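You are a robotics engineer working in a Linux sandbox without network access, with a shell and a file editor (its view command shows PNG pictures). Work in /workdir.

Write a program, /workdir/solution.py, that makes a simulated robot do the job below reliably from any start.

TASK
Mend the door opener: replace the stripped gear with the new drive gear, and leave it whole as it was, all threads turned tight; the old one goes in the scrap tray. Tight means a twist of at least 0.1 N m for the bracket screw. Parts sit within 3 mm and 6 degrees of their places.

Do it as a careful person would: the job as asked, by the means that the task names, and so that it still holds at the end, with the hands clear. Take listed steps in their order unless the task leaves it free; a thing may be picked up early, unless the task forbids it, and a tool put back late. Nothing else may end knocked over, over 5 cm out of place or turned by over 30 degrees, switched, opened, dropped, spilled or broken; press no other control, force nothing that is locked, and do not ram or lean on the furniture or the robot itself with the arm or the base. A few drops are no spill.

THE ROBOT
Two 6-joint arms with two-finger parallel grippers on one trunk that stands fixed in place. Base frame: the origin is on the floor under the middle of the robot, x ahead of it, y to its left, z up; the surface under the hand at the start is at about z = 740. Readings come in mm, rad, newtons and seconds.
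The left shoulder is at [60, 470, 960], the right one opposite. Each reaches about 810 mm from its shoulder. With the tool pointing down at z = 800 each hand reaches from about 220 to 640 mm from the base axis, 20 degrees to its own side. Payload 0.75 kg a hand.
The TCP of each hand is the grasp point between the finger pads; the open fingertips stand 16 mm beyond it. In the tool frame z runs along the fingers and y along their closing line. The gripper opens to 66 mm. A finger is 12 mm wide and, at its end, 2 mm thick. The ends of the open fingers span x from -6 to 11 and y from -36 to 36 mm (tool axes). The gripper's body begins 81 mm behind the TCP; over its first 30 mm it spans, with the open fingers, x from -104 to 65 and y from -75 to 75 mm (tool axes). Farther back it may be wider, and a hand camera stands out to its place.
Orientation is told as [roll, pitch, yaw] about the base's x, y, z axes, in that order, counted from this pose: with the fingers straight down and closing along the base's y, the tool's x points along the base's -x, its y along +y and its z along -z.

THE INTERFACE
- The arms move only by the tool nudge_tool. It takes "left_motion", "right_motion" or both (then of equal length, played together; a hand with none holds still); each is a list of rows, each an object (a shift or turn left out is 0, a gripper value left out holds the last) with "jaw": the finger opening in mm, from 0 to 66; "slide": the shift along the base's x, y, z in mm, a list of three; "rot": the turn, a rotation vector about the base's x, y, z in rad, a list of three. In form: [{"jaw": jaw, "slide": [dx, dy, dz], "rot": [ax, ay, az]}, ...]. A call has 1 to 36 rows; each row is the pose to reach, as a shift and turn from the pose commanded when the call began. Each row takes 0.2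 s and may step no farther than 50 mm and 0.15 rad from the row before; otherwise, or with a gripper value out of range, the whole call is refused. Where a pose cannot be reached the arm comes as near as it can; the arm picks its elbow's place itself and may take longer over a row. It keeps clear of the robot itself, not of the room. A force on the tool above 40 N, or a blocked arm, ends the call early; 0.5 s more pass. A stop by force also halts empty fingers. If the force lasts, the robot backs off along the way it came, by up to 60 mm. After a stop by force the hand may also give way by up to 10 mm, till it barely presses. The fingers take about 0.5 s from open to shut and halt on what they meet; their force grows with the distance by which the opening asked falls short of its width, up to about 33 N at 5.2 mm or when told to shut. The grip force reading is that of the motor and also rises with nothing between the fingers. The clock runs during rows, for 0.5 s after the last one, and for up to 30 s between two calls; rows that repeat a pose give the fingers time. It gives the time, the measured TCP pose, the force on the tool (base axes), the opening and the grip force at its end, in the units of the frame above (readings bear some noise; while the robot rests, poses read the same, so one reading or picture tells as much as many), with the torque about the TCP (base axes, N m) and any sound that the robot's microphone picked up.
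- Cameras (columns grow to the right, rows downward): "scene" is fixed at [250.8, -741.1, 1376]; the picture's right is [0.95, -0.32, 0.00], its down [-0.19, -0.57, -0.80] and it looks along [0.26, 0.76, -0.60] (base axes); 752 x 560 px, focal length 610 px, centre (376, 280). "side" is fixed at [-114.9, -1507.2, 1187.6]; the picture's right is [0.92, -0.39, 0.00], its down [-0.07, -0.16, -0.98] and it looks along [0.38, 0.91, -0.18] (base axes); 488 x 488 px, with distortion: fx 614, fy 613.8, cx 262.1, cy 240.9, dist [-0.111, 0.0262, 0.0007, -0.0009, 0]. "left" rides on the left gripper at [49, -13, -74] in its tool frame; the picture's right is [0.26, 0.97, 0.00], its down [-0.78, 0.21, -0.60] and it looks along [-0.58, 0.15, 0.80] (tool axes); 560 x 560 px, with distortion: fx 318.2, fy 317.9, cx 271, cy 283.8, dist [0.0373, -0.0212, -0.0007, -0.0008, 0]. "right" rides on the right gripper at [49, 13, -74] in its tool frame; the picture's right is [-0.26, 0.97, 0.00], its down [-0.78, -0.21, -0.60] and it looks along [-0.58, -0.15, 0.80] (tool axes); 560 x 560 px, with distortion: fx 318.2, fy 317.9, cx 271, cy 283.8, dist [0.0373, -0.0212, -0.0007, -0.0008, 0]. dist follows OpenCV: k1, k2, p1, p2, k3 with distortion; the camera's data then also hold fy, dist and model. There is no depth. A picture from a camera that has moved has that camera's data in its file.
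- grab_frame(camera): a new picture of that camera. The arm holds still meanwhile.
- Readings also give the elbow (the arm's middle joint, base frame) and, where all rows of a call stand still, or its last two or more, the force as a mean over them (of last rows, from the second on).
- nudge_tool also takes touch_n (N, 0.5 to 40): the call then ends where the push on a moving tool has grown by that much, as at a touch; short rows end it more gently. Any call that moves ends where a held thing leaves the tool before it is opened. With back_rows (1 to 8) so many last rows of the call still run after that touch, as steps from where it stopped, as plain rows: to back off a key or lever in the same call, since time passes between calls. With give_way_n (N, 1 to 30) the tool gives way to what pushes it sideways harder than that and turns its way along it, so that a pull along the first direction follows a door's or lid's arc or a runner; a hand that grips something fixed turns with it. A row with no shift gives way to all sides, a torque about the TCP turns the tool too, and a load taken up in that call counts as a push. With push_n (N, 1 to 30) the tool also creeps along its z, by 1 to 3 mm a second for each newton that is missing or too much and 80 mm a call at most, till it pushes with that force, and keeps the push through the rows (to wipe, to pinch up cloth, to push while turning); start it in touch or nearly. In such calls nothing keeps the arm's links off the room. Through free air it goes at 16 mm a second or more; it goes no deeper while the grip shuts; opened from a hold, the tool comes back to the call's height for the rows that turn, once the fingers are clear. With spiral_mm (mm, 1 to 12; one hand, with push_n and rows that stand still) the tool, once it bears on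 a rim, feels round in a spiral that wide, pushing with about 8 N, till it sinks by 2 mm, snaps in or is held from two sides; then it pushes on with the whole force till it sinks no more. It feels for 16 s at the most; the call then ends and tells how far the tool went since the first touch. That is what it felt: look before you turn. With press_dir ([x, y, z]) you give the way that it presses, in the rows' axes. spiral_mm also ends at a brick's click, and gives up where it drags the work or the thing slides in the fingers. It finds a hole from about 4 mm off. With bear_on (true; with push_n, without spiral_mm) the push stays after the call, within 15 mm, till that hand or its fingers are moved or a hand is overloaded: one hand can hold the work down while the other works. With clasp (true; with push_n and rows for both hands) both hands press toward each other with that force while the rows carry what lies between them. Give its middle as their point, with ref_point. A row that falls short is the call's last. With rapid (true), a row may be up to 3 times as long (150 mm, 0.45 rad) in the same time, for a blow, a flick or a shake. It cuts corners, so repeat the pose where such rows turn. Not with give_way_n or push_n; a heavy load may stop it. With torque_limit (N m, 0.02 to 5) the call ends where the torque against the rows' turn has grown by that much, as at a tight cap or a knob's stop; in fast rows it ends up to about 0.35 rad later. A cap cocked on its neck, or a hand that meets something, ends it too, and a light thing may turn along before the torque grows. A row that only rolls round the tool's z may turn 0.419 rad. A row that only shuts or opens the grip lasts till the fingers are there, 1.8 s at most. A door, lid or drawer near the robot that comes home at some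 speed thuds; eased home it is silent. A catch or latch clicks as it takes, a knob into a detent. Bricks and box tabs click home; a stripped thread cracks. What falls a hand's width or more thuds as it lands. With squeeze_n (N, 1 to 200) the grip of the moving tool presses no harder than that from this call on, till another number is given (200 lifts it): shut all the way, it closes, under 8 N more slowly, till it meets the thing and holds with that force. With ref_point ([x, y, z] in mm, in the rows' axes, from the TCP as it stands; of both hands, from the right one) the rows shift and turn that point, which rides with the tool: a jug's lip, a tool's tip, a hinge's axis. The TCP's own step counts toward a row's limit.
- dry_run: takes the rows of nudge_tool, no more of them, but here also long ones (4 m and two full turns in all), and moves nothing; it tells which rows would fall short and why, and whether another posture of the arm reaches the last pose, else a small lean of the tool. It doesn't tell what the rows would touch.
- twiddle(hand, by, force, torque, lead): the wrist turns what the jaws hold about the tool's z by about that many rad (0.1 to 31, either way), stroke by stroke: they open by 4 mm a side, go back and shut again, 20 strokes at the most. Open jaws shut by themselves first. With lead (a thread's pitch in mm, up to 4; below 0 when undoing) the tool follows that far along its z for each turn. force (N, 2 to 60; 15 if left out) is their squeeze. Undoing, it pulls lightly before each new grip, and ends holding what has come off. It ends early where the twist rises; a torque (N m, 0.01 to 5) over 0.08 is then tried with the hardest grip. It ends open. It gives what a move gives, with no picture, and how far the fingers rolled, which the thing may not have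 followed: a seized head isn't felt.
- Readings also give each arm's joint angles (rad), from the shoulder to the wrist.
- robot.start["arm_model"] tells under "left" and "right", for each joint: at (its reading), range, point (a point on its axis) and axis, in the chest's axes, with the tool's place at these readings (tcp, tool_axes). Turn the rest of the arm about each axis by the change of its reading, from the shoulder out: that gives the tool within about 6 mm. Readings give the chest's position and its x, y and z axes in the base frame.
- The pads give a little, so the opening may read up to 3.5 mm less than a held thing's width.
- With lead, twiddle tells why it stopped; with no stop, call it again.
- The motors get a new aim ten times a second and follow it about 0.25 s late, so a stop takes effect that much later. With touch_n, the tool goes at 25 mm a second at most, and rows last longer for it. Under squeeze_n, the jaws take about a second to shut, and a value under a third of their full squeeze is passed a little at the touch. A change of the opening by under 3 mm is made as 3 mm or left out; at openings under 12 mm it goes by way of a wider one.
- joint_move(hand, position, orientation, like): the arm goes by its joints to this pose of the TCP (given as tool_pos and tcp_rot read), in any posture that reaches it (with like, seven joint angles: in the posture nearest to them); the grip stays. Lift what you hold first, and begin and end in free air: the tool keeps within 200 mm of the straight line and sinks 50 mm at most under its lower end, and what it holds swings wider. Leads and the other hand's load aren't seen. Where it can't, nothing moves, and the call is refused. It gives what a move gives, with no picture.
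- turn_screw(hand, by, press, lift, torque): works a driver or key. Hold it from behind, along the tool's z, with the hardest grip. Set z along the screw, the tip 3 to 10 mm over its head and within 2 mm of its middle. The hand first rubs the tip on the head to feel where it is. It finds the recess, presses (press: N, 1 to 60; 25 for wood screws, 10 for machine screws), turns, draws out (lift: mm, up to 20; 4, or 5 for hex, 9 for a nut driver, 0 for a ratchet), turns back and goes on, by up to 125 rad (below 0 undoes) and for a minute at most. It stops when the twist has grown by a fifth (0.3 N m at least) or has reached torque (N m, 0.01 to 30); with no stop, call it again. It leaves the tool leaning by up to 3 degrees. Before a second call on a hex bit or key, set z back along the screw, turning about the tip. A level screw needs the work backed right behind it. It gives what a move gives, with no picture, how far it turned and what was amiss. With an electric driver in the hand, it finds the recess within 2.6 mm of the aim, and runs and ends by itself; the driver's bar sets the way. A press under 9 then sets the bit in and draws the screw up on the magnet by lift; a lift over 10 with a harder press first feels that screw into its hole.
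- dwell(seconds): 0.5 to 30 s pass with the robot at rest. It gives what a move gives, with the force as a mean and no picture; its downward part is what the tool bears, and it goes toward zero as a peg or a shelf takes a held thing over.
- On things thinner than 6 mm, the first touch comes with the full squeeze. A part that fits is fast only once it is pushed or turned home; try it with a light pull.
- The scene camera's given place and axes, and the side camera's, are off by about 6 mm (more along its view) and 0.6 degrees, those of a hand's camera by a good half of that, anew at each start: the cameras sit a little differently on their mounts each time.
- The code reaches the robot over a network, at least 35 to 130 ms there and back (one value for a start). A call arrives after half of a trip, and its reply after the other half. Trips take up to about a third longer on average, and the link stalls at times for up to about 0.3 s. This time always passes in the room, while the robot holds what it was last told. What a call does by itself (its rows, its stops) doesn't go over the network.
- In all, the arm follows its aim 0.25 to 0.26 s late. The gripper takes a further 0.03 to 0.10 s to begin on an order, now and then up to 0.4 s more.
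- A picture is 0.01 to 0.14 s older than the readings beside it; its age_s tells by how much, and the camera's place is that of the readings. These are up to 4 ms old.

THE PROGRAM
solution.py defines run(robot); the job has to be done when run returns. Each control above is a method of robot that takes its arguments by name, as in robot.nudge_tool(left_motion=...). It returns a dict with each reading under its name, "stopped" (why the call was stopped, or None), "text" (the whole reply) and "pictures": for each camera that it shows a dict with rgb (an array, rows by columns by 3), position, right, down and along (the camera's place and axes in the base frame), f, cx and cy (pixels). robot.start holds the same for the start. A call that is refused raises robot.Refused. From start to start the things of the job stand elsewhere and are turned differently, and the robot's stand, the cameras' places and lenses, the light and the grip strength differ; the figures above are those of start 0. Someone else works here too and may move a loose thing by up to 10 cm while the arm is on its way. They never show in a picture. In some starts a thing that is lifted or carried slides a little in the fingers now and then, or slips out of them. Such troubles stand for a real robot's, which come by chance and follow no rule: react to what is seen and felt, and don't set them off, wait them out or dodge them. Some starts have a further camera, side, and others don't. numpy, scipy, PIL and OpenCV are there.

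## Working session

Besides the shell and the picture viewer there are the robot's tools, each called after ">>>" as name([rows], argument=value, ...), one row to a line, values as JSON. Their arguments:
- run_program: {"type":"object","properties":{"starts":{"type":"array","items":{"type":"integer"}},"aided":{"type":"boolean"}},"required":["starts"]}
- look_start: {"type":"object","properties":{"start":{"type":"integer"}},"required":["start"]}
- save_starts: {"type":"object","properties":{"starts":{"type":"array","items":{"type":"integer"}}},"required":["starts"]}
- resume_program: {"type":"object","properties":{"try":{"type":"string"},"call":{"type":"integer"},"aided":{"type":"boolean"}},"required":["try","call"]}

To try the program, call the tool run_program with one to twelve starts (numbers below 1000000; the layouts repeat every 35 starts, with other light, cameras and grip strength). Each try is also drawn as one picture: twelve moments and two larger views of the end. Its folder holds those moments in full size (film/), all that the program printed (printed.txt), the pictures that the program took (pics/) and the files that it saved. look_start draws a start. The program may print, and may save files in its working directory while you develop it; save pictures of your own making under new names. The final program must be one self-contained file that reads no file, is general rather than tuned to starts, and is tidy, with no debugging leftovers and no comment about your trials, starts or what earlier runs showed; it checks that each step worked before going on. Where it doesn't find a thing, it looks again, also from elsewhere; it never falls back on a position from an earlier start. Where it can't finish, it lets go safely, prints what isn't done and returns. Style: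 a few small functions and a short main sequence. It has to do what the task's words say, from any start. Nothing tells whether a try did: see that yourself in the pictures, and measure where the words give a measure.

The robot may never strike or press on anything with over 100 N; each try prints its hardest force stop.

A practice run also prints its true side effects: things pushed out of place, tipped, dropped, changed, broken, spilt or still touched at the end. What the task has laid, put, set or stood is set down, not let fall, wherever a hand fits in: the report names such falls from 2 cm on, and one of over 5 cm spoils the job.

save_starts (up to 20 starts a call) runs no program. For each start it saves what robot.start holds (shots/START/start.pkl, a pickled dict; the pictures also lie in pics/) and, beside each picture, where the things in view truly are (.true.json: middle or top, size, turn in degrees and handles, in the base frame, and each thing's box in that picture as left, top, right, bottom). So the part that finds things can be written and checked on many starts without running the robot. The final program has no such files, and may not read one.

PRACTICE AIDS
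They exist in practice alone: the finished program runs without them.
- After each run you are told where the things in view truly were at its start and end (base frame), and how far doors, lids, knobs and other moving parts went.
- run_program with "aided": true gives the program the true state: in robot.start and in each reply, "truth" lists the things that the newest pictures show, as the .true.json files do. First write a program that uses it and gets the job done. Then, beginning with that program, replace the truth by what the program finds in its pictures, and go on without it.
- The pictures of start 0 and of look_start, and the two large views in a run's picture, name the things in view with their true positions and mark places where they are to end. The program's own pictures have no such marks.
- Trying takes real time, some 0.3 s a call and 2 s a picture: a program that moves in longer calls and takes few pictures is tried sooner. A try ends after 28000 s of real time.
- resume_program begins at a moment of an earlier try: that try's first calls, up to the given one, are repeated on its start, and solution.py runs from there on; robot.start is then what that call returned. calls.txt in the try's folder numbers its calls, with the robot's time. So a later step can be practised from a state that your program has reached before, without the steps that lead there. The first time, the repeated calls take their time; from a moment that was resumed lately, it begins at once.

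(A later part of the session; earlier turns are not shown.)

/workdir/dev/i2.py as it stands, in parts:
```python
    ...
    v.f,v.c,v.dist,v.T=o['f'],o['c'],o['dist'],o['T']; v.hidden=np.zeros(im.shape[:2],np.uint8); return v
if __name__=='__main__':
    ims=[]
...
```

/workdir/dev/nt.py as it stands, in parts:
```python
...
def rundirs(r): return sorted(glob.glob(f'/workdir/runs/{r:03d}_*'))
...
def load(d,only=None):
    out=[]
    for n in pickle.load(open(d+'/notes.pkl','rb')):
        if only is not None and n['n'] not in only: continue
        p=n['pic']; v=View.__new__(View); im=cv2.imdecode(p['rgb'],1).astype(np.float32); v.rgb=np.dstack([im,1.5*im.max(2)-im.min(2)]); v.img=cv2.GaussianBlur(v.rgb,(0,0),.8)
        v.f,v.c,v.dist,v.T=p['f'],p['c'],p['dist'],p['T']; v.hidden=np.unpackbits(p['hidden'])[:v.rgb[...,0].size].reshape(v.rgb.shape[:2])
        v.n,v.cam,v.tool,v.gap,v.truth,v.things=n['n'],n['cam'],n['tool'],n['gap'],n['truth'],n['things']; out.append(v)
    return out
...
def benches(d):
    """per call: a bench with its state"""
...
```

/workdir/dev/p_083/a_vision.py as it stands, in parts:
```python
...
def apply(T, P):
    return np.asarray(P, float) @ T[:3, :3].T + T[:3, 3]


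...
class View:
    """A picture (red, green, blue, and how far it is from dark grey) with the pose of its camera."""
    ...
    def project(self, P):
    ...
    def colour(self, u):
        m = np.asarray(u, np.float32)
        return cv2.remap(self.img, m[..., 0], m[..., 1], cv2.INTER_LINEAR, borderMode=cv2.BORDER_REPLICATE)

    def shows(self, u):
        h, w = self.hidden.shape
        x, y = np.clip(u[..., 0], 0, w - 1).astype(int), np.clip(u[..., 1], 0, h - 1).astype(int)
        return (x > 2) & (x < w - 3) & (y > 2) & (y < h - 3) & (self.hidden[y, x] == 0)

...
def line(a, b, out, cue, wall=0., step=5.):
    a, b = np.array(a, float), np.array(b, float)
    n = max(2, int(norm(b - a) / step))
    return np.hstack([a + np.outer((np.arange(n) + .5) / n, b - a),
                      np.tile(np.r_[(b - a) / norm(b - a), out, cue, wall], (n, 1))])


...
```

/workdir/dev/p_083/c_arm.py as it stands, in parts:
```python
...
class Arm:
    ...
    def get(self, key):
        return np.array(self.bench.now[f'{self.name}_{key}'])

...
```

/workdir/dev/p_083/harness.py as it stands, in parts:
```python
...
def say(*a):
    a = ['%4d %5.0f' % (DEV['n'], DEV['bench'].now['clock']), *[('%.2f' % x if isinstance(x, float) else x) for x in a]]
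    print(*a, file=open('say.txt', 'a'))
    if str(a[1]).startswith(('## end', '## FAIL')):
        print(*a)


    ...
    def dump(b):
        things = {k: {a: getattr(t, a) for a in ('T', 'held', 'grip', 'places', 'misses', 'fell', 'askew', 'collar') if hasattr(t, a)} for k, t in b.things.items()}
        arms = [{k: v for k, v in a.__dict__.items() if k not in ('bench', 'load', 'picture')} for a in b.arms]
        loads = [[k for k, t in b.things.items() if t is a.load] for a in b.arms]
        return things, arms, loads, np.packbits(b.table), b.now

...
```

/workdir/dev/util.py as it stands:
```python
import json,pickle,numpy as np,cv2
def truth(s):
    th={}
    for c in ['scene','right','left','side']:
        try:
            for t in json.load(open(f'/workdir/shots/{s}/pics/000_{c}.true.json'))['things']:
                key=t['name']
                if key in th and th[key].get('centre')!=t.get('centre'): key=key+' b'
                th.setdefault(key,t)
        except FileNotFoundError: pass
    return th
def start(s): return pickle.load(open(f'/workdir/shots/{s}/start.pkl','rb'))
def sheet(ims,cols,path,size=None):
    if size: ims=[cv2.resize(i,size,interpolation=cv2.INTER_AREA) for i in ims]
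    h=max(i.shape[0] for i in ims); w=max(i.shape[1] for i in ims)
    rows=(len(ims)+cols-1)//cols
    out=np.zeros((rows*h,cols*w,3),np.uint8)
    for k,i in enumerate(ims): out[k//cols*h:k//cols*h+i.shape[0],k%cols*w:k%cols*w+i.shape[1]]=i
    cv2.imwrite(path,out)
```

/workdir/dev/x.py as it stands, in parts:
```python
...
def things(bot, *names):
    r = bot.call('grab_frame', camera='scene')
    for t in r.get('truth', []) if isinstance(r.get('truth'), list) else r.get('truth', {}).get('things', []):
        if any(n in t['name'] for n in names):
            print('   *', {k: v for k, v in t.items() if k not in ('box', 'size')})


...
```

```bash
cd /workdir/dev; cat p/h_driver.py p/y_main.py p/z_run.py p/harness.py
```

```text
# ---------------------------------------------------------------- tightening with the screwdriver

HANDLE, BIT, SLANT, SWEEP, TIGHT = 132, 4.5, .43, .9, .27


def sight_driver(arm):
    """Look down on the block and note its place. Gives the screwdriver's axis if it stands there as expected."""
    block, driver = arm.bench.block, arm.bench.driver
    was = block.T
    arm.travel(arm.within_reach(was @ HOLSTER @ pose((0, 25, 260), pointing(0))))
    view = arm.view()
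    T, good = block.search(view, TABLE, block.T, 130)
    say('block', gap_to(block.T, T)[:3], good); tell(arm.bench, 'screw block', 'screwdriver')  #D
    if good > .5:
        block.T = flat(T)
    else:
        arm.bench.find(block)
    driver.T = block.T @ HOLSTER
    ends = [P[:3, 3] - driver.T[:3, 3] for P in view.patches(yellow, driver.T[2, 3] + 195, (34, 34))]
    axis = min(ends, key=norm, default=np.full(3, 99))
    say('driver', axis)  #D
    if good < .5 or norm((block.T - was)[:2, 3]) > 25 or norm(axis[:2]) > 18:
        raise Missed('the screwdriver was not seen standing in its block')
    return axis


def take_driver(bench):
    """Draw the screwdriver out of its block, with the hand tilted against it. Gives the arm."""
    arm, driver = bench.nearest(bench.driver.T), bench.driver
    arm.jaw(64, 1)
    axis, ahead = sight_driver(arm), heading(driver.T[:3, 3] - arm.shoulder)
    square = (heading(driver.T[:, 0]) - ahead + np.pi / 4) % (np.pi / 2) - np.pi / 4
    driver.T = pose(driver.T[:3, 3], turn(np.cross(UP, axis / norm(axis))) @ turn(UP * (ahead + square)))
    grip = pose(UP * HANDLE, pointing(0, SLANT)) @ pose((-2, 0, 0))
    hand = driver.T @ grip
    arm.go(raised(hand, 115))
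    arm.go(hand, 12)
    arm.settle(hand, 1.5)
    arm.jaw(0, 3, squeeze_n=200)
    say('pinched', gap_to(hand, arm.true())[:3], arm.get('finger_gap'), arm.get('ft_force'))  #D
    driver.grip, driver.held = grip, inv(raised(grip, (arm.true() - hand)[2, 3]))
    arm.load, driver.places, driver.T, driver.collar = driver, [driver.T], None, None
    arm.go(raised(hand, 85), 8, free=False)
    say('lifted', gap_to(hand, arm.true())[:3], arm.get('finger_gap'), arm.get('ft_force'))  #D
    arm.check_grip()
    return arm


def dark_tip(views, u, span=36):
    """The upper end of the narrow patch near the pixel u that is dark in all these views, if there is one."""
    x, y = np.maximum(u - span, 0).astype(int)
    light = np.max([view.rgb[y:y + 2 * span, x:x + 2 * span, :3].max(2) for view in views], 0)
    sharp, soft = (cv2.GaussianBlur(light, (0, 0), sigma) for sigma in (1, 3))
    around = cv2.morphologyEx(soft, cv2.MORPH_CLOSE, np.ones((21, 21)))
    at = np.unravel_index(np.argmin(soft / around), soft.shape)
    _, labels = cv2.connectedComponents((sharp < .7 * sharp[at] + .3 * around[at]).astype(np.uint8))
    patch = np.argwhere(labels == labels[at])[:, ::-1]
    end = patch[patch[:, 1] < patch[0, 1] + 12]
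    say('dark', end.mean(0) + (x, y), np.ptp(patch, axis=0), soft[at] / around[at])  #D
    return end.mean(0) + (x, y) if np.ptp(end[:, 0]) < 17 and end[0, 1] > max(at[0] - 12, 0) and soft[at] < .8 * around[at] else None


def collar_length(view, T):
    """The yellow collar's length in the picture: it grows as the screwdriver slants in the fingers."""
    u = np.linspace(*view.project(apply(T, [UP * 60, UP * HANDLE])), 800)
    yellowness = view.colour(u + np.array([[[-3, 0]], [[0, 0]], [[3, 0]]])).sum(0) @ [.5, .5, -1, 0]
    rise = yellowness[12:] - yellowness[:-12]
    return norm(view.ray(u[rise.argmax()]) - view.ray(u[rise.argmin()]))


def sight_tip(arm, views):
    """Note how the screwdriver sits in the fingers: roughly by its collar, then by its tip if that is in the picture."""
    driver, view, tool = arm.load, views[-1], arm.true()
    was, driver.collar = driver.collar, collar_length(view, tool @ driver.held)
    driver.held = about(PINCH, [0, 3.7 * (driver.collar - (was or driver.collar)), 0]) @ driver.held
    say('collar', driver.collar, driver.held[:3, 3])  #D
    now, eye = tool @ driver.held, view.T[:3, 3]
    pinch, bit = apply(tool, PINCH), apply(now, UP * BIT)
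    u = dark_tip(views, view.project(bit))
    if u is None:
        return view.project(bit)[1] < 10
    axis = pinch - eye - view.ray(u) * ((bit - eye) @ now[:3, 2]) / (view.ray(u) @ now[:3, 2])
    driver.held = inv(tool) @ about(pinch, np.cross((pinch - bit) / norm(pinch - bit), axis / norm(axis))) @ now
    say('tip', driver.held[:3, 3], (arm.true() @ driver.held)[:3, 3]); tell(arm.bench, 'screwdriver')  #D
    return True


def hover(arm, T):
    """Hold the screwdriver at the pose T, having seen it against more than one background. Gives the last view."""
    views = []
    for shift in (14, 0, -14, 0):
        arm.travel(arm.within_reach(T @ pose((abs(shift) / 2, shift, abs(shift))) @ inv(arm.load.held), 2))
        views.append(arm.view())
        if not shift and sight_tip(arm, views):
            return views[-1]
    raise Missed('the tip of the screwdriver was not seen')


def pinpoint(view, E, p):
    """Where the view shows the small round mark E that should lie at the point p."""
    T, good, _ = best_fit(fit(view, E, pose(p), p, spread(4, 4, .1, .01, .01, .01), guess, (5, 3, 2, 2))
                          for guess in sweep(view, E, pose(p), 15, 2, 2) + [pose(p)])
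    say('pinpoint', T[:3, 3] - p, good)  #D
    return T[:3, 3] if good > .6 else p


def driving(arm, head, angle, height):
    """The screwdriver's pose over a head, leaning outward no more than the arm's reach needs."""
    for tilt in np.arange(0, .33, .01):
        T = pose(head, pointing(heading(head - arm.shoulder), tilt) @ DOWN) @ level((0, 0, 0), angle)
        if norm(arm.stretch(T @ inv(arm.load.held))) < 592:
            break
    return T @ pose(UP * height)


def drive(arm, head):
    """Bear down on a head and swing the hand round the tip. Tells whether the screw came tight."""
    driver, twists, trim = arm.load, [0], np.zeros(3)
    for angle in np.arange(SWEEP, -SWEEP - .4, -.11):
        trim[2] = max((arm.true() @ driver.held)[2, 3] - head[2], -4)
        T = driving(arm, head + trim, angle, 0)
        arm.go(T @ inv(driver.held), free=False, bear=.025 + .04 * max(twists[-1], 0))
        arm.check_grip()
        trim[:2] += .4 * (head - (arm.true() @ driver.held)[:3, 3])[:2]
        twists.append(arm.get('moment') @ T[:3, 2])
        say('  sweep', angle, (arm.true() @ driver.held)[:3, 3] - head, arm.get('ft_force') @ T[:3, :3], twists[-1], [t['yaw'] for t in DEV.get('truth', []) if t['name'] == 'bracket screw' and abs(t['centre'][1] - head[1]) < 30])  #D
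        tight = min(twists[-2:]) > TIGHT or twists[-1] > 1.6 * TIGHT
        if tight or angle < -SWEEP and twists[-1] < TIGHT / 2:
            break
    for height in range(20, 70, 10):
        arm.go(raised(driving(arm, head, angle + .08, 0), height) @ inv(driver.held), 6, free=False)
        say('  out', (arm.true() @ driver.held)[:3, 3] - head)  #D
        if (arm.true() @ driver.held)[2, 3] > head[2] + 10:
            return tight
    raise Failed('the screwdriver is caught in a screw')


def tighten(bench, name):
    """Tighten a screw with the screwdriver, which is gripped anew when it has turned in the fingers."""
    driver, place = bench.driver, apply(bench.opener.T, SCREWS[name])
    for shift in 3 * SHIFTS:
        if bench.holder() and abs(lean(driver.held) - SLANT) > .11:
            return_driver(bench)
        arm = bench.holder() or take_driver(bench)
        view = hover(arm, driving(arm, apply(bench.opener.T, SCREWS['right']), SWEEP, 22))
        if name != 'right':
            arm.travel(driving(arm, place, SWEEP, 22) @ inv(driver.held))
            view = arm.view()
        head = pinpoint(view, HEAD, place) + shift
        say('lean', lean(driving(arm, head, SWEEP, 0)), lean(driving(arm, head, 0, 0)))  #D
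        arm.go(driving(arm, head, SWEEP, 14) @ inv(driver.held))
        arm.land(driver.held[:3, 3], head, 4.5, 4)
        if drive(arm, head):
            return
    raise Failed(f'the {name} screw does not come tight')


def stand_driver(arm):
    """Lower the screwdriver into its hole and let go."""
    block, driver = arm.bench.block, arm.load
    yaw = heading(driver.places[0][:, 0])
    view = hover(arm, level(apply(block.T @ HOLSTER, UP * 92), yaw) @ pose((-30 - 6 * driver.misses, 18 + 2 * driver.misses, 0)))
    T, good = best_fit(block.fit(view, guess, (5, 5, 2), (.01, .01)) for guess in [block.T, *sweep(view, block.edges, block.T, 60)])
    say('block', gap_to(block.T, T)[:3], good)  #D
    if good < .45:
        raise Missed('the screwdriver block was not seen')
    block.T = flat(T)
    hole = pinpoint(view, HOLE, apply(block.T @ HOLSTER, UP * 65))
    hand = level(hole - UP * 65, yaw) @ inv(driver.held)
    arm.go(raised(hand, 82))
    arm.land(driver.held[:3, 3], hole + SHIFTS[driver.misses % 6], 6, 8)
    arm.ease(hand, -1)
    arm.press(hand, 5)
    say('stood', gap_to(hand, arm.true())[:3], arm.get('ft_force'))  #D
    if not -10 < arm.true()[2, 3] - hand[2, 3] < 15:
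        arm.go(raised(hand, 90), 8, free=False)
        raise Missed('the screwdriver does not go into its block')
    arm.jaw(60)
    arm.load, driver.T = None, hand @ driver.held
    arm.go(raised(arm.true(), 115), 15, free=False)


def return_driver(bench):
    if bench.holder():
        stand_driver(bench.holder())
    sight_driver(bench.working)
# ---------------------------------------------------------------- the job

def park(bench, part, *riders):
    move(bench, part, bare_place(bench, part, *riders))


def lay_on(bench, part, base, height):
    move(bench, part, raised(base.T, height), base)


def take_off_bracket(bench):
    """Lay the bracket on the parked sprocket, so that its screws hang free. If they still hold it, undo them further."""
    try:
        lay_on(bench, bench.bracket, bench.sprocket, bench.sprocket.height)
    except Stuck:
        for name in SCREWS:
            spin(bench, name, -1)
        raise


def refit(bench, part):
    move(bench, part, bench.seat(part))


def refit_bracket(bench):
    """Seat the bracket, and again if a screw has tipped over instead of finding its post."""
    refit(bench, bench.bracket)
    for name in SCREWS:
        if head_height(*visit(bench, name)) is None:
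            raise Missed(f'the {name} screw is not in its hole')


def go_home(bench):
    for arm in bench.arms:
        arm.travel_alone(arm.home)


def attempt(bench, action, *arguments):
    """Do one step, and start it over after a miss."""
    for tries_left in range(6, -1, -1):
        try:
            if tries_left < 6:
                recover(bench)
            return action(bench, *arguments)
        except (Missed, bench.robot.Refused) as trouble:
            say('MISSED', trouble)  #D
            if not tries_left:
                raise Failed(trouble) from trouble


def plan(bench):
    return [('find the things', survey),
            ('take off the cap', park, bench.cap),
            ('take off the sprocket', park, bench.sprocket, bench.bracket),
            ('undo the left screw', spin, 'left', -1),
            ('undo the right screw', spin, 'right', -1),
            ('take off the bracket', take_off_bracket),
            ('put the stripped gear in the tray', lay_on, bench.old, bench.tray, 4),
            ('fit the new gear', refit, bench.new),
            ('put the bracket back', refit_bracket),
            ('run in the right screw', spin, 'right', 1),
            ('run in the left screw', spin, 'left', 1),
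            ('tighten the right screw', tighten, 'right'),
            ('tighten the left screw', tighten, 'left'),
            ('put the screwdriver back', return_driver),
            ('put the sprocket back', refit, bench.sprocket),
            ('put the cap back', refit, bench.cap),
            ('clear the hands', go_home)]
def give_up(bench):
    """Set down what is held, and take the hands clear."""
    arm = bench.holder()
    try:
        if arm and arm.load is bench.driver:
            attempt(bench, return_driver)
        elif arm:
            attempt(bench, park, arm.load)
        go_home(bench)
    except (Failed, bench.robot.Refused) as trouble:
        print(f'The hands are not clear: {trouble}')


def run(robot):
    bench = Bench(robot)
    steps = plan(bench)
    for done, (_, action, *arguments) in enumerate(steps):
        try:
            attempt(bench, action, *arguments)
        except Failed as trouble:
            print(f'Stopped: {trouble}. Not done:', ', '.join(text for text, *_ in steps[done:]))
            return give_up(bench)
    print('The new gear is in, and the opener is whole again.')


# ---- development harness
import zlib, base64, pickle, traceback, time
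np.set_printoptions(precision=2, suppress=True, linewidth=220)
DEV = {}


def say(*a):
    a = ['%4d %5.0f' % (DEV['n'], DEV['bench'].now['clock']), *[('%.2f' % x if isinstance(x, float) else x) for x in a]]
    print(*a, file=open('say.txt', 'a'))
    if str(a[1]).startswith(('## end', '## FAIL')):
        print(*a)


def tell(bench, *names):
    """truth as the newest reply has it"""
    for t in DEV.get('truth', []):
        if any(n in t['name'] for n in names):
            say('   *', t['name'], t.get('centre'), t.get('yaw'), t.get('tilt'))


def run(robot):
    import copy
    states, log, notes = {}, [], []
    DEV['n'] = 0

    def keep(step):
        b = DEV['bench']
        robot_, b.robot = b.robot, None
        now, b.now = b.now, {k: v for k, v in b.now.items() if k not in ('pictures', 'truth', 'text', 'arm_model')}
        if step >= 0 or DEV['n'] not in states:
            states[DEV['n']] = zlib.compress(pickle.dumps((step, DEV['n'], dump(b))))
        b.robot, b.now = robot_, now

    def dump(b):
        things = {k: {a: getattr(t, a) for a in ('T', 'held', 'grip', 'places', 'misses', 'fell', 'askew', 'collar') if hasattr(t, a)} for k, t in b.things.items()}
        arms = [{k: v for k, v in a.__dict__.items() if k not in ('bench', 'load', 'picture')} for a in b.arms]
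        loads = [[k for k, t in b.things.items() if t is a.load] for a in b.arms]
        return things, arms, loads, np.packbits(b.table), b.now

    plain = Bench.call

    def call(self, name, **kw):
        keep(-1)
        DEV['n'] += 1
        reply = plain(self, name, **kw)
        if 'truth' in reply:
            DEV['truth'] = reply['truth']
        log.append((DEV['n'], name, kw, {k: v for k, v in reply.items() if k != 'pictures'}))
        return reply

    def note(self, arm, view):
        pic = dict(rgb=cv2.imencode('.png', view.rgb[..., :3].astype(np.uint8))[1], f=view.f, c=view.c, dist=view.dist, T=view.T,
                   hidden=np.packbits(view.hidden))
        notes.append(dict(n=DEV['n'], cam=arm.name if arm else 'scene', pic=pic, tool=arm.true() if arm else None,
                          gap=arm.get('finger_gap') if arm else None, truth=DEV.get('truth'),
                          things={k: (t.T, t.held) for k, t in self.things.items()}))
    Bench.call, Bench.note = call, note
    plain_send = Arm.send
    rng = np.random.default_rng([int(abs(robot.start['left_tool_pos'][0]) * 10), int(abs(robot.start['right_tool_pos'][1]) * 10), DROP[3] if DROP else 0])
    DEV['rows'] = rng.integers(DROP[1], DROP[2]) if DROP else 1e9

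    def send(self, steps, jaw=None, **options):
        if self.load and DROP and DEV.get('step') == DROP[0] and DEV['rows'] >= 0 and self.true()[2, 3] > DROP[4]:
            k = DEV['rows']
            DEV['rows'] -= len(steps)
            if DEV['rows'] < 0:
                steps = (list(steps) + [steps[-1]] * 3)[:k + 3]
                rows = [dict(slide=d[:3].tolist(), rot=d[3:].tolist(), **({'jaw': self.load.width + 4} if i >= k else {})) for i, d in enumerate(steps)]
                self.bench.call('nudge_tool', **{self.name + '_motion': rows})
                self.bench.call('nudge_tool', **{self.name + '_motion': [dict(jaw=0)] * 3})
                self.sync()
                self.bench.picture('scene')
                say('DROPPED', self.load.name, 'at', self.true()[:3, 3] - self.bench.opener.T[:3, 3], [(t['name'], (t['centre'] - self.bench.opener.T[:3, 3]).round(), t.get('tilt')) for t in DEV.get('truth', []) if self.load.name.split()[-1] in t['name'] and t.get('centre')])
                self.bench.scene()
                return False
        return plain_send(self, steps, jaw, **options)
    Arm.send = send
    first = 0
    if STATE:
        first, DEV['n'], (things, arms, loads, table, now) = pickle.loads(zlib.decompress(base64.b64decode(STATE)))
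        init, Arm.__init__ = Arm.__init__, lambda self, bench, name: None
        bench = Bench(robot)
        for k, d in things.items():
            bench.things[k].__dict__.update(d)
        for a, d, load in zip(bench.arms, arms, loads):
            a.__dict__.update(d, bench=bench, load=bench.things[load[0]] if load else None)
        bench.table = np.unpackbits(table)[:bench.table.size].reshape(bench.table.shape).astype(bool)
        if 'left_tool_pos' not in bench.now:
            bench.now = now
    else:
        bench = Bench(robot)
    DEV['bench'] = bench
    k = first
    try:
        steps = plan(bench)
        for k, (text, action, *args) in enumerate(steps):
            if 0 <= first <= k < LAST and (not ONLY or k in ONLY):
                DEV['step'] = k
                keep(k)
                say('##', k, text)
                t0 = time.process_time()
                attempt(bench, action, *args)
        k = min(LAST, len(steps))
        if first >= 0: keep(k)
        say('## end', k, 'cpu', time.process_time())
        if 'extra' in globals():
            extra(bench)
    except Exception:
        print(traceback.format_exc().splitlines()[-1]); say(traceback.format_exc())
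        say('## FAILED in', k)
    finally:
        pickle.dump(log, open('log.pkl', 'wb'))
        pickle.dump(notes, open('notes.pkl', 'wb'))
        pickle.dump(states, open('states.pkl', 'wb'))
```

```bash
cd /workdir/dev; cat sm.py | head -40; cat v2.py; cat nt.py; cat i1.py; cat i6.py
```

```text
"""sm.py run : summary of troubles"""
import sys,glob,re,itertools
for r in sys.argv[1:]:
  r,*only=r.split(':')
  for d in sorted(glob.glob(f'/workdir/runs/{int(r):03d}_*')):
    if only and d.split('start')[-1] not in only: continue
    L=open(d+'/say.txt').read().splitlines(); step=''; out=[]; rocks={}; sweeps=0; lost=0
    for l in L:
        w=l.split()
        if len(w)<3: continue
        if w[2]=='##': step=w[3]
        if w[2]=='rock': rocks[step]=rocks.get(step,0)+1
        if w[2]=='lean': sweeps+=1
        if w[2]=='STOPPED' and 'left the tool' in l and step in ('9','10'): continue
        if w[2]=='MISSED': out.append((step,w[0],' '.join(w[3:])[:60]))
        if w[2]=='STOPPED': out.append((step,w[0],'SLIP' if 'left the tool' in l else 'FORCE' if 'force on' in l else 'STOP '+' '.join(w[3:])[:60]))
        if 'Failed' in w[0] or 'Error' in w[0]: out.append((step,'',l[:120].replace('<run_path>.','')))
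    print(d.split('/')[-1],' '.join(L[-1].split()[2:5]),'rocks',' '.join(f'{k}:{v}' for k,v in rocks.items()),'sweeps',sweeps)
    t=[f'[{k[0]}] {g[0][1]} {k[1]}'+(f' x{len(g)}' if len(g)>1 else '') for k,g in ((k,list(g)) for k,g in itertools.groupby(out,lambda o:(o[0],o[2])))]
    t and print('    '+'; '.join(t))
"""v2.py run:start:call ... whole pictures with all known outlines"""
from nt import *
ims=[]; th=make_things(); cache={}
for a in sys.argv[1:]:
    r,s,n=map(int,a.split(':')); d=rundir(r,s)
    cache[d]=load(d,range(n,n+12))
    v=[v for v in cache[d] if v.n>=n][0]; im=bgr(v)
    for k,(T,held) in v.things.items():
        if T is None and held is not None and v.tool is not None: T=v.tool@held
        if T is not None and th[k].edges is not None: draw(v,th[k].edges[::2],T,im,(0,255,0) if k!='opener' else (255,255,0))
    ims.append(label(cv2.resize(im,(480,480*im.shape[0]//im.shape[1]),interpolation=cv2.INTER_AREA),f'{s}:{v.n}'))
sheet(ims,min(len(ims),4),'/workdir/dev/a.png')
import pickle,glob,sys
exec(''.join(open(f).read()+'\n' for f in sorted(glob.glob('/workdir/dev/p/[a-y]_*.py'))))
from util import sheet,truth,start
np.set_printoptions(precision=2,suppress=True,linewidth=220)
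def say(*a): pass
def rundirs(r): return sorted(glob.glob(f'/workdir/runs/{r:03d}_*'))
def rundir(r,s=None): return [d for d in rundirs(r) if s is None or d.endswith(f'start{s}')][0]
def load(d,only=None):
    out=[]
    for n in pickle.load(open(d+'/notes.pkl','rb')):
        if only is not None and n['n'] not in only: continue
        p=n['pic']; v=View.__new__(View); im=cv2.imdecode(p['rgb'],1).astype(np.float32); v.rgb=np.dstack([im,1.5*im.max(2)-im.min(2)]); v.img=cv2.GaussianBlur(v.rgb,(0,0),.8)
        v.f,v.c,v.dist,v.T=p['f'],p['c'],p['dist'],p['T']; v.hidden=np.unpackbits(p['hidden'])[:v.rgb[...,0].size].reshape(v.rgb.shape[:2])
        v.n,v.cam,v.tool,v.gap,v.truth,v.things=n['n'],n['cam'],n['tool'],n['gap'],n['truth'],n['things']; out.append(v)
    return out
def bgr(v): return v.rgb.astype(np.uint8)[...,2::-1].copy()
def draw(v,E,T,im=None,col=(0,255,0),k=1):
    im=bgr(v) if im is None else im
    for u in lay(v,E,T)[1]: cv2.circle(im,tuple(((u+.5)*k).astype(int).clip(-9999,9999)),1,col,-1)
    return im
def label(im,t): cv2.putText(im,str(t),(4,18),0,.6,(255,0,255),2); return im
def top(v,c,z,half,px=400,step=10):
    g=np.linspace(-half,half,px); X,Y=np.meshgrid(g,-g); P=np.stack([X+c[0],Y+c[1],0*X+z],-1); u=v.project(P).astype(np.float32)
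    im=cv2.remap(v.rgb,u[...,0],u[...,1],cv2.INTER_CUBIC).clip(0,255).astype(np.uint8)[...,2::-1].copy()
    for a in np.arange(-(half//step)*step,half,step):
        for b in np.arange(-(half//step)*step,half,step):
            cv2.circle(im,(int((a+half)/2/half*(px-1)+.5),int((b+half)/2/half*(px-1)+.5)),2 if a==0 or b==0 else 1,(0,255,0),-1)
    return im
import zlib
def benches(d):
    """per call: a bench with its state"""
    for n,s in sorted(pickle.load(open(d+'/states.pkl','rb')).items()):
        _,_,(things,arms,loads,table,now)=pickle.loads(zlib.decompress(s))
        b=Bench.__new__(Bench); b.things=make_things(); b.__dict__.update(b.things); b.now=now; b.arms=[]
        for k,dd in things.items(): b.things[k].__dict__.update(dd)
        for dd,l in zip(arms,loads):
            a=Arm.__new__(Arm); a.__dict__.update(dd,bench=b,load=b.things[l[0]] if l else None); b.arms.append(a)
        b.left,b.right=b.arms; b.table=np.unpackbits(table)[:MAP[...,0].size].reshape(MAP.shape[:2]).astype(bool)
        yield n,b
"""collect hover views: picture, held (after tip fit), mount"""
from nt import *
import re
out=[]
for r in map(int,sys.argv[1:]):
  for d in rundirs(r):
    tips=[(int(l.split()[0]),l) for l in open(d+'/say.txt') if len(l.split())>2 and l.split()[2]=='tip' and l.split()[0].isdigit()]
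    ns={n for n,_ in tips}
    if not ns: continue
    vs={v.n:v for v in load(d,ns)}
    B={}
    for n,b in benches(d):
        if n in ns or n-1 in ns: B[n]=b.driver.held.copy()
    for n in sorted(ns):
        v=vs[n]; held=B.get(n)
        out.append(dict(d=d[-12:],n=n,rgb=v.rgb[:300,120:400,:3].astype(np.uint8),f=v.f,c=v.c-[120,0],dist=v.dist,T=inv(v.tool)@v.T,held=held,was=v.things['driver'][1],cam=v.cam,tool=v.tool,truth=[t for t in v.truth if t['name']=='cross screwdriver']))
pickle.dump(out,open('hov.pkl','wb')); print(len(out))
for o in out[:8]: print(o['d'],o['n'],o['held'][:3,3],o['was'][:3,3])
from nt import *
import os
def y0(r,g,b): return (g > .76 * r) & (b < .55 * g) & (r > 80)
def y1(r,g,b): return (g-b > 2.1*(r-g)) & (b < .75 * g) & (r > 80)
def y2(r,g,b): return (g > .76 * r) & (b < 2.2*g-1.3*r) & (b<.72*g) & (r > 80)
def y3(r,g,b): return (g > .76 * r) & ((b < .55 * g)|(g>.9*r)&(b<.72*g)) & (r > 80)
Y=(y0,y1,y2,y3); res={'scene':[], 'hand':[]}
def score(v,p):
    out=[]
    for y in Y:
        e=min((norm(P[:2,3]-p[:2]) for P in v.patches(y,937,(34,34))),default=99); out.append(min(e,99))
    return out
for r in (57,59,68,72,79,80,81,82):
  for d in rundirs(r):
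    L=[l.split() for l in open(d+'/say.txt')]
    ns={12}|{int(w[0]) for w in L if len(w)>2 and w[2]=='driver' and w[0].isdigit()}
    for v in load(d,ns):
        t=[t for t in v.truth or [] if t['name']=='cross screwdriver']
        if not t: continue
        p=np.array(t[0]['centre']); 
        if not v.shows(v.project(np.r_[p[:2],937])): continue
        s=score(v,p); res['scene' if v.cam=='scene' else 'hand'].append(s)
        if max(s)>30: print(d[-12:],v.n,v.cam,np.round(s))
for k,a in res.items(): a=np.array(a); print(k,len(a),(a<30).mean(0),np.median(a,0))
```

```bash
cd /workdir; grep -n -A60 '## 13' runs/083_start402/say.txt | cut -c1-200 | head -70
```

```text
640: 816  1363 ## 13 put the screwdriver back
641- 816  1363   route right [392. 107. 969.] [array([392., 107., 977.]), array([ 390.,   94., 1009.]), array([ 375.,    7., 1013.])] [ 320. -319.  985.]
642- 822  1376   locate right [14.21  9.27 29.93] [ 3.81 -4.28 -1.1 ] 0.14 [2.45 2.06 3.5 ]
643- 822  1376   route right [ 320. -319.  990.] [] [ 329. -331.  971.]
644- 825  1378   locate right [12.71  5.76 19.27] [ 2.22 -3.15 -0.9 ] 0.12 [2.73 2.25 4.42]
645- 825  1378 collar 0.17 [ 54.15  -0.03 122.1 ]
646- 825  1378 dark [235.88  35.72] [ 8 11] 0.48450115
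647- 825  1378 tip [ 53.76   0.35 122.28] [ 328.73 -333.73  838.25]
648- 825  1378    * cross screwdriver [324.0, -338.0, 941.0] -112.00 86
649- 825  1378 block [ 5.03 -0.22  1.09] 0.45
650- 825  1378 MISSED the screwdriver block was not seen
651- 825  1378   route right [ 330. -331.  972.] [] [ 316. -323.  985.]
652- 828  1381   locate right [14.05  8.98 28.85] [ 3.77 -4.17 -1.18] 0.13 [2.7  2.15 4.11]
653- 828  1381   route right [ 315. -324.  990.] [] [ 325. -336.  971.]
654- 831  1383   locate right [38.09 -2.1  40.26] [ 1.47 -9.76 -2.31] 0.07 [2.8  2.26 4.53]
655- 831  1383 collar 0.17 [ 54.02   0.35 122.16]
656- 831  1383 dark [235.61  35.76] [10 10] 0.49272683
657- 831  1383 tip [ 53.78   0.22 122.27] [ 324.6  -338.6   836.02]
658- 831  1383    * cross screwdriver [319.0, -343.0, 938.0] -113.00 86
659- 831  1383 block [ 5.4  -0.44  1.44] 0.41
660- 831  1383 MISSED the screwdriver block was not seen
661- 831  1383   route right [ 325. -336.  970.] [] [ 317.  -26. 1030.]
662- 835  1392   locate right [-0.42  1.83  0.59] [ 0.24 -0.03 -0.17] 0.88 [1.28 1.13 0.95]
663- 835  1392   route right [ 316.  -24. 1024.] [] [ 311. -327.  985.]
664- 839  1400   locate right [24.93 -1.58 26.1 ] [ 1.89 -6.26 -2.25] 0.09 [3.13 2.39 4.5 ]
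665- 839  1400   route right [ 312. -328.  990.] [] [ 320. -340.  971.]
666- 842  1403   locate right [ 45.78 -11.27  44.17] [  1.09 -11.74  -3.96] 0.06 [2.97 2.59 4.4 ]
667- 842  1403 collar 0.17 [ 53.78   0.22 122.27]
668- 842  1403 dark [235.59  35.26] [ 9 11] 0.49630314
669- 842  1403 tip [ 53.95   0.27 122.19] [ 319.39 -341.38  837.16]
670- 842  1403    * cross screwdriver [313.0, -348.0, 938.0] -115.00 86
671- 842  1403 block [6.74 1.29 2.6 ] 0.39
672- 842  1403 MISSED the screwdriver block was not seen
673- 842  1403   route right [ 321. -339.  971.] [] [ 307. -332.  985.]
674- 845  1405   locate right [30.87 -3.16 32.85] [ 1.71 -8.1  -2.47] 0.10 [2.63 2.38 3.98]
675- 845  1405   route right [ 305. -333.  987.] [] [ 316. -344.  971.]
676- 848  1408   locate right [30.89 -4.25 29.61] [ 1.84 -7.37 -3.08] 0.06 [3.62 2.53 4.58]
677- 848  1408 collar 0.17 [ 53.63   0.27 122.34]
678- 848  1408 dark [236.11  34.5 ] [ 8 10] 0.6637156
679- 848  1408 tip [ 54.15   0.61 122.09] [ 314.3  -346.19  837.07]
680- 848  1408    * cross screwdriver [308.0, -353.0, 938.0] -116.00 86
681- 848  1408 block [7.52 1.52 2.1 ] 0.33
682- 848  1408 MISSED the screwdriver block was not seen
683- 848  1408   route right [ 316. -344.  971.] [] [ 317.  -26. 1030.]
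684- 852  1416   locate right [-0.4   0.43 -0.29] [-0.1  -0.04  0.07] 0.87 [1.52 1.35 1.07]
685- 852  1416   route right [ 317.  -25. 1022.] [] [ 302. -336.  985.]
686- 856  1425   locate right [30.5  -3.15 34.36] [ 1.98 -8.11 -2.5 ] 0.09 [2.82 2.56 4.16]
687- 856  1425   route right [ 302. -335.  990.] [] [ 311. -349.  971.]
688- 859  1428   locate right [32.9  -4.58 32.42] [ 1.66 -7.91 -2.81] 0.09 [3.15 2.69 4.5 ]
689- 859  1428 collar 0.17 [ 54.31   0.61 122.02]
690- 859  1428 dark [236.09  34.46] [8 9] 0.65540856
691- 859  1428 tip [ 54.18   0.61 122.08] [ 309.47 -350.62  834.97]
692- 859  1428    * cross screwdriver [304.0, -357.0, 936.0] -117.00 86
693- 859  1428 block [6.5  1.55 2.13] 0.31
694- 859  1428 MISSED the screwdriver block was not seen
695- 859  1428   route right [ 311. -348.  969.] [] [ 297. -341.  985.]
696- 862  1431   locate right [30.23 -4.1  32.88] [ 1.63 -8.05 -2.52] 0.09 [2.88 2.57 4.25]
697- 862  1431   route right [ 296. -341.  988.] [] [ 307. -353.  971.]
698- 865  1434   locate right [35.02 -6.31 34.45] [ 1.48 -8.57 -3.08] 0.12 [2.97 2.71 4.32]
699- 865  1434 collar 0.17 [ 54.22   0.61 122.06]
700- 865  1434 dark [235.92  34.06] [8 9] 0.6621146
```

```bash
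cd /workdir/dev; python3 v2.py 83:402:825 83:402:842 83:402:859 83:403:800
```

```text
(no output)
```

View /workdir/dev/a.png

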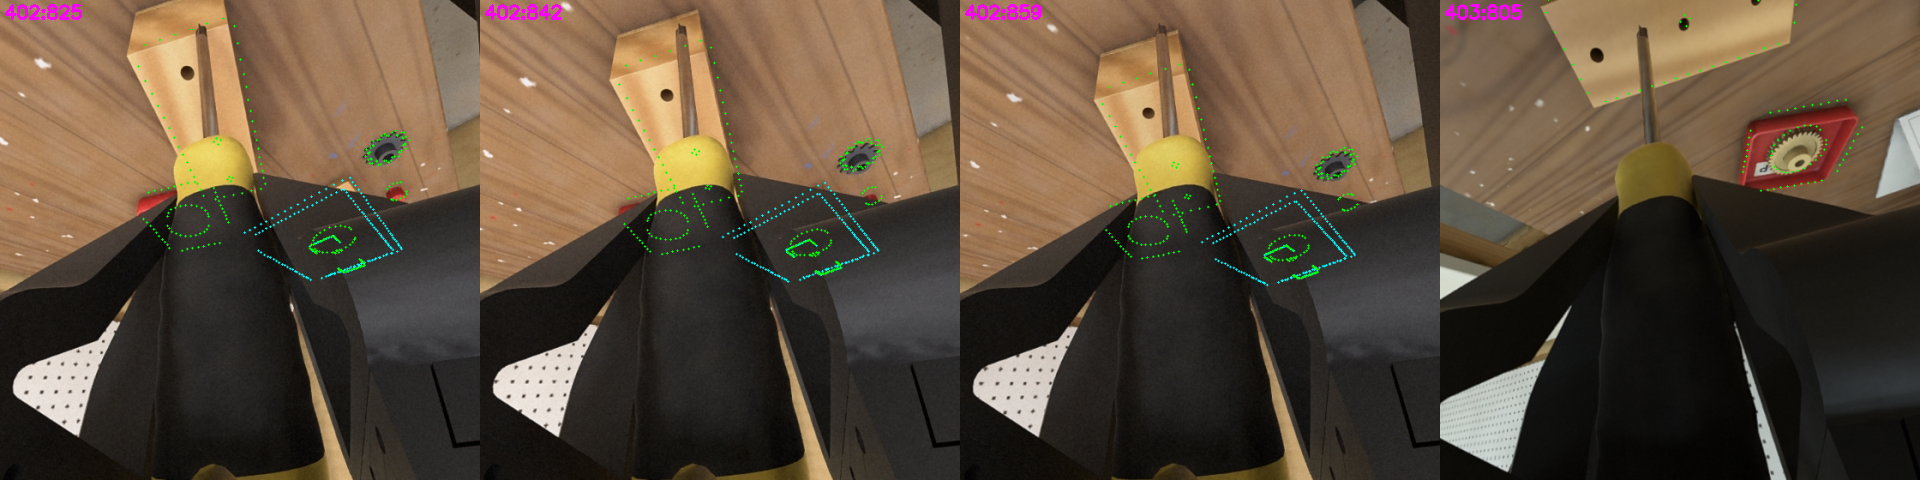

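```bash
cd /workdir/dev; cat > j1.py <<'E'
"""stand_driver: block score, hole score"""
import sys,glob,re,numpy as np
rows=[]
for r in map(int,sys.argv[1:]):
  for d in sorted(glob.glob(f'/workdir/runs/{r:03d}_*')):
    L=open(d+'/say.txt').read().splitlines()
    for i,l in enumerate(L):
        w=l.split()
        if len(w)>3 and w[2]=='block' and ('tip' in L[i-2] or 'tip' in L[i-1] or 'dark' in L[i-1] or 'collar' in L[i-1]):
            n=L[i+1]
            f=lambda s:[float(x) for x in re.findall(r'-?\d+\.?\d*',s)]
            b=f(l)[2:]; p=f(n)[2:] if 'pinpoint' in n else None
            rows.append((d[-12:],w[0],b,p))
print(len(rows))
g=np.array([r[2][3] for r in rows]); print(np.percentile(g,[0,5,10,25,50,90]))
P=np.array([r[3] for r in rows if r[3]]); print(np.percentile(P[:,3],[0,5,10,25,50]),np.percentile(np.hypot(P[:,0],P[:,1]),[50,90,95,100]))
for r in rows:
    if r[2][3]<.55 or not r[3] or r[3][3]<.9 or np.hypot(*r[3][:2])>2: print(r)
E
python3 j1.py 79 80 81 82 83
```

```text
63
[0.27  0.312 0.41  0.515 0.6   0.73 ]
[0.    0.484 0.69  0.82  1.   ] [0.46872167 1.09856687 1.16813313 1.47898614]
('079_start350', '827', [2.18, 1.11, -2.01, 0.62], [0.3, -0.21, 0.0, 0.75])
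('079_start351', '809', [-2.02, 2.09, -1.1, 0.5], [0.61, -0.77, 0.0, 0.69])
('079_start352', '849', [1.84, 0.44, 0.67, 0.54], [-0.11, -0.66, 0.0, 0.75])
('079_start354', '793', [-1.76, 2.22, -0.4, 0.6], [0.37, 0.03, 0.0, 0.56])
('079_start355', '791', [0.98, 0.32, 0.55, 0.52], [-0.74, -0.53, -0.0, 0.75])
('079_start358', '782', [1.67, -0.45, 0.62, 0.65], [0.21, 0.01, 0.0, 0.82])
('080_start363', '833', [-2.96, 3.57, 1.4, 0.57], [-0.06, -1.16, 0.0, 0.69])
('080_start365', '784', [3.93, 0.61, 1.88, 0.73], [-0.94, -0.71, -0.0, 0.69])
('080_start367', '808', [0.97, -0.66, 0.2, 0.56], [0.24, -0.07, 0.0, 0.69])
('080_start371', '890', [1.33, -1.66, -2.62, 0.65], [0.43, -0.33, 0.0, 0.82])
('081_start369', '818', [-3.34, 2.4, -0.69, 0.41], None)
('081_start369', '824', [-3.14, 2.96, -0.53, 0.42], None)
('081_start369', '833', [0.88, 2.46, -5.23, 0.73], [0.37, 0.43, 0.0, 0.37])
('081_start377', '807', [0.2, 3.08, 0.7, 0.46], [-0.88, -0.74, -0.0, 0.82])
('081_start378', '799', [2.2, -0.9, 1.64, 0.69], [-0.04, -0.17, -0.0, 0.88])
('081_start382', '812', [1.2, -0.74, 0.3, 0.65], [0.17, -0.07, 0.0, 0.75])
('081_start383', '876', [-2.56, -0.09, -1.75, 0.47], [1.0, -0.32, 0.0, 0.63])
('082_start387', '971', [0.92, -0.05, 0.43, 0.53], [0.06, 0.05, 0.0, 1.0])
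('082_start389', '778', [4.34, 0.34, 1.93, 0.49], [0.15, 0.33, 0.0, 1.0])
('082_start393', '816', [3.63, -1.42, -0.39, 0.51], [0.1, -0.08, 0.0, 1.0])
('083_start397', '855', [3.37, 25.92, 18.38, 0.29], None)
('083_start397', '861', [2.91, 20.64, 19.31, 0.47], [0.0, 0.0, 0.0, 0.0])
('083_start397', '892', [-6.98, -28.79, -14.84, 0.52], [0.0, 0.0, 0.0, 0.0])
('083_start402', '825', [5.03, -0.22, 1.09, 0.45], None)
('083_start402', '831', [5.4, -0.44, 1.44, 0.41], None)
('083_start402', '842', [6.74, 1.29, 2.6, 0.39], None)
('083_start402', '848', [7.52, 1.52, 2.1, 0.33], None)
('083_start402', '859', [6.5, 1.55, 2.13, 0.31], None)
('083_start402', '865', [6.55, 1.42, 1.94, 0.29], None)
('083_start402', '876', [7.16, 1.82, 2.0, 0.27], None)
('083_start404', '946', [1.22, 0.84, -2.46, 0.72], [0.09, 0.46, 0.0, 0.88])
```

```bash
cd /workdir; awk '$1>=845 && $1<=880' runs/083_start397/say.txt | cut -c1-170 | head -60
```

```text
 845  1354   sweep -0.86 [ 2.48 -0.75  1.76] [ 1.53 -2.63 15.85] 0.51 [-156.0]
 846  1356   out [-0.95 -0.52 18.24]
 846  1356 ## 13 put the screwdriver back
 846  1356   route right [346. 118. 968.] [array([346., 118., 976.]), array([ 345.,  107., 1008.]), array([ 336.,   18., 1012.])] [ 307. -291.  984.]
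 852  1368   locate right [-0.67  7.   10.63] [ 2.09 -0.12  0.04] 0.68 [2.52 2.23 3.43]
 852  1368   route right [ 308. -285. 1001.] [] [ 319. -301.  970.]
 855  1372   locate right [0. 0. 0.] [-0. -0.  0.] 0.00 [2.6  2.23 3.44]
 855  1372 collar 0.19 [ 74.52  -2.05 109.12]
 855  1372 dark [236.95   5.23] [24 71] 0.6422666
 855  1372 block [ 3.37 25.92 18.38] 0.29
 855  1372 MISSED the screwdriver block was not seen
 855  1372   route right [ 319. -303.  970.] [] [ 304. -297.  983.]
 858  1374   locate right [-0.89 -0.04  0.45] [-0.09 -0.05  0.22] 0.61 [2.46 2.13 3.04]
 858  1374   route right [ 302. -296.  987.] [] [ 316. -307.  969.]
 861  1377   locate right [0. 0. 0.] [-0. -0. -0.] 0.00 [2.54 2.16 3.06]
 861  1377 collar 0.19 [ 75.23  -2.05 108.59]
 861  1377 dark [237.2    5.08] [25 71] 0.6149856
 861  1377 block [ 2.91 20.64 19.31] 0.47
 861  1377 pinpoint [0. 0. 0.] 0.00
 862  1379     land [-2.05 -0.7  13.79]
 863  1380     land [-0.65 -0.66 10.27]
 864  1381     land [-2.53 -0.74  4.6 ]
 865  1382     land [-1.09  0.73  5.17]
 866  1384     land [0.26 0.21 5.34]
 867  1386     landed [-1.09 -0.29 -4.99] [-4.1 -3.   2.9] 4
 868  1387    ease [ 2.8   1.48 60.21] [ 0.4 -1.5 12.2]
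 869  1391     rock [ 2.03  2.3  60.25] [-2.9  0.1  7.6]
 870  1393    ease [ 4.06  3.95 60.  ] [-5.6 -3.  20.5]
 871  1397     rock [ 4.68  5.51 59.39] [-3.2  1.2 15.8]
 872  1399    ease [ 4.58  5.54 59.32] [-1.7  0.7 17.2]
 873  1403     rock [ 5.36  4.52 58.67] [-5.5 -1.  19.4]
 874  1405    ease [ 5.4   4.83 58.65] [-2.   0.7 21.6]
 875  1409     rock [ 5.53  5.24 58.08] [-2.8 -0.1 16.8]
 876  1411    ease [ 5.65  5.46 58.15] [-1.2  0.8 20.8]
 877  1415     rock [ 4.91  4.53 57.47] [-2.6 -0.3 15.6]
 878  1417    ease [ 4.99  4.65 57.38] [-3.  -1.3 21.1]
 879  1421     rock [ 5.26  4.06 57.03] [-3.9  0.  17.2]
 880  1423    ease [ 5.46  4.27 56.94] [-3.4 -2.8 22.2]
 880  1423 stood [ 5.46  4.27 56.94] [-3.4 -2.8 22.2]
```

```bash
cd /workdir; ls runs/083_start402; grep -h -o -E 'MISSED the [a-z ]+ (has moved|is not where it was)' runs/0[5-8]*/say.txt | sort | uniq -c; grep -h 'not seen standing' runs/0[5-8]*/say.txt | wc -l; cat runs/083_start402/printed.txt | head; cat runs/083_start402/*.txt | grep -i -E 'someone|moved' | cut -c1-200 | head -5
```

```text
calls.txt
film
film.png
log.pkl
notes.pkl
pics
printed.txt
say.txt
solution.py
states.pkl
      9 MISSED the bracket has moved
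      4 MISSED the bracket is not where it was
      4 MISSED the new gear has moved
      3 MISSED the new gear is not where it was
      9 MISSED the scrap tray has moved
     16 MISSED the scrap tray is not where it was
      2 MISSED the shaft cap has moved
      2 MISSED the shaft cap is not where it was
      3 MISSED the sprocket has moved
     24 MISSED the sprocket is not where it was
35
<run_path>.Failed: the screwdriver block was not seen
 876  1454 ## FAILED in 13
```

```bash
cd /workdir/dev; cat > j2.py <<'E'
"""things that jump in truth between consecutive calls while far from both hands"""
import sys,glob,pickle,numpy as np
for r in map(int,sys.argv[1:]):
  for d in sorted(glob.glob(f'/workdir/runs/{r:03d}_*')):
    log=pickle.load(open(d+'/log.pkl','rb')); last={}
    for n,name,kw,rep in log:
        for t in rep.get('truth',[]):
            c=t.get('centre')
            if c is None or 'screw' in t['name'] and 'block' not in t['name']: continue
            c=np.array(c); k=t['name']
            if k in last:
                n0,c0=last[k]
                if np.hypot(*(c-c0)[:2])>12 and abs(c[2]-c0[2])<2 and min(np.linalg.norm(np.array(rep[h+'_tool_pos'])-c) for h in ('left','right'))>60 and c[2]<790:
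                    print(d[-12:],n0,n,k,c0,c-c0)
            last[k]=(n,c)
E
python3 j2.py 57 59 68 72 79 80 81 82 83 | cut -c1-150 | head -70
```

```text
s/057_start4 689 690 chain sprocket [327. 407. 748.] [70. 48.  0.]
/059_start23 775 776 chain sprocket [ 285. -404.  748.] [54.  2.  0.]
068_start105 365 366 new drive gear [483. 324. 755.] [-25. -74.   0.]
068_start106 878 879 shaft cap [334. -80. 748.] [-33.  74.   0.]
072_start143 1337 1338 shaft cap [342.  67. 748.] [-30.  -6.   0.]
072_start154 438 439 shaft cap [338.  58. 748.] [18.  7.  0.]
079_start354 854 855 shaft cap [256. -76. 748.] [-6. 71.  0.]
079_start356 750 751 chain sprocket [270.  99. 748.] [-26. -80.   0.]
080_start372 372 373 new drive gear [314. -19. 755.] [ -2. -57.   0.]
082_start390 839 840 shaft cap [282. -36. 748.] [ 7. 72.  0.]
083_start399 568 569 shaft cap [342.  68. 748.] [ 0. 18.  0.]
083_start402 386 387 new drive gear [431. 427. 755.] [-74.  -2.   0.]
083_start403 390 391 new drive gear [447. 272. 755.] [61.  9.  0.]
```

```bash
cd /workdir/dev; cat > j3.py <<'E'
"""collect hover views: picture, held (after tip fit), mount"""
from nt import *
out=[]
for r in map(int,sys.argv[1:]):
  for d in rundirs(r):
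    tips=[(int(l.split()[0]),l) for l in open(d+'/say.txt') if len(l.split())>2 and l.split()[2] in('tip','collar') and l.split()[0].isdigit()]
    ns={n for n,_ in tips}
    if not ns: continue
    vs={v.n:v for v in load(d,ns)}
    B={}
    for n,b in benches(d):
        if n in ns: B[n]=b.driver.held.copy()
    for n in sorted(ns):
        v=vs[n]; held=B.get(n)
        if held is None: continue
        out.append(dict(d=d[-12:],n=n,jpg=cv2.imencode('.png',v.rgb[...,:3].astype(np.uint8))[1],f=v.f,c=v.c,dist=v.dist,T=inv(v.tool)@v.T,held=held,was=v.things['driver'][1],cam=v.cam,tool=v.tool,truth=[t for t in v.truth if t['name']=='cross screwdriver']))
pickle.dump(out,open('hov.pkl','wb')); print(len(out))
E
python3 j3.py 79 80 81 82 83
cat > j4.py <<'E'
from nt import *
H=pickle.load(open('hov.pkl','rb'))
def mk(o):
    v=View.__new__(View); im=cv2.imdecode(o['jpg'],1).astype(np.float32); v.rgb=np.dstack([im,1.5*im.max(2)-im.min(2)]); v.img=cv2.GaussianBlur(v.rgb,(0,0),.8)
    v.f,v.c,v.dist,v.T=o['f'],o['c'],o['dist'],o['T']; v.hidden=np.zeros(im.shape[:2],np.uint8); return v
def slide(o):
    if not o['truth']: return np.nan
    T=o['tool']@o['held']; return 103.5-apply(inv(T),np.array(o['truth'][0]['centre']))[2]
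if __name__=='__main__':
    S=np.array([slide(o) for o in H]); print(np.nanpercentile(S,[0,5,25,50,75,95,100]))
    order=[i for i in np.argsort(-S) if np.isfinite(S[i])]
    pick=order[:10]+order[10::len(order)//14][:14]
    ims=[]
    for i in pick:
        o=H[i]; v=mk(o)
        # unrolled handle surface
        a,z=np.meshgrid(np.linspace(-1.1,1.1,160),np.linspace(100,190,360)); P=np.stack([-13*np.cos(a),13*np.sin(a),z],-1)
        u=v.project(apply(o['was'],P)); im=(v.colour(u)[...,:3]*v.shows(u)[...,None]*1.5).clip(0,255).astype(np.uint8)[...,::-1].copy()
        for zz in range(110,190,10): cv2.line(im,(0,(zz-100)*4),(8,(zz-100)*4),(0,255,0),1)
        cv2.putText(im,f"{o['d'][-3:]}:{o['n']} {S[i]:.1f}",(12,130),0,.5,(255,0,255),1); ims.append(im)
    sheet(ims,12,'/workdir/dev/a.png')
E
python3 j4.py
```

```text
182
[-3.75 -1.48 -0.27  0.53  1.63  4.27 16.42]
```

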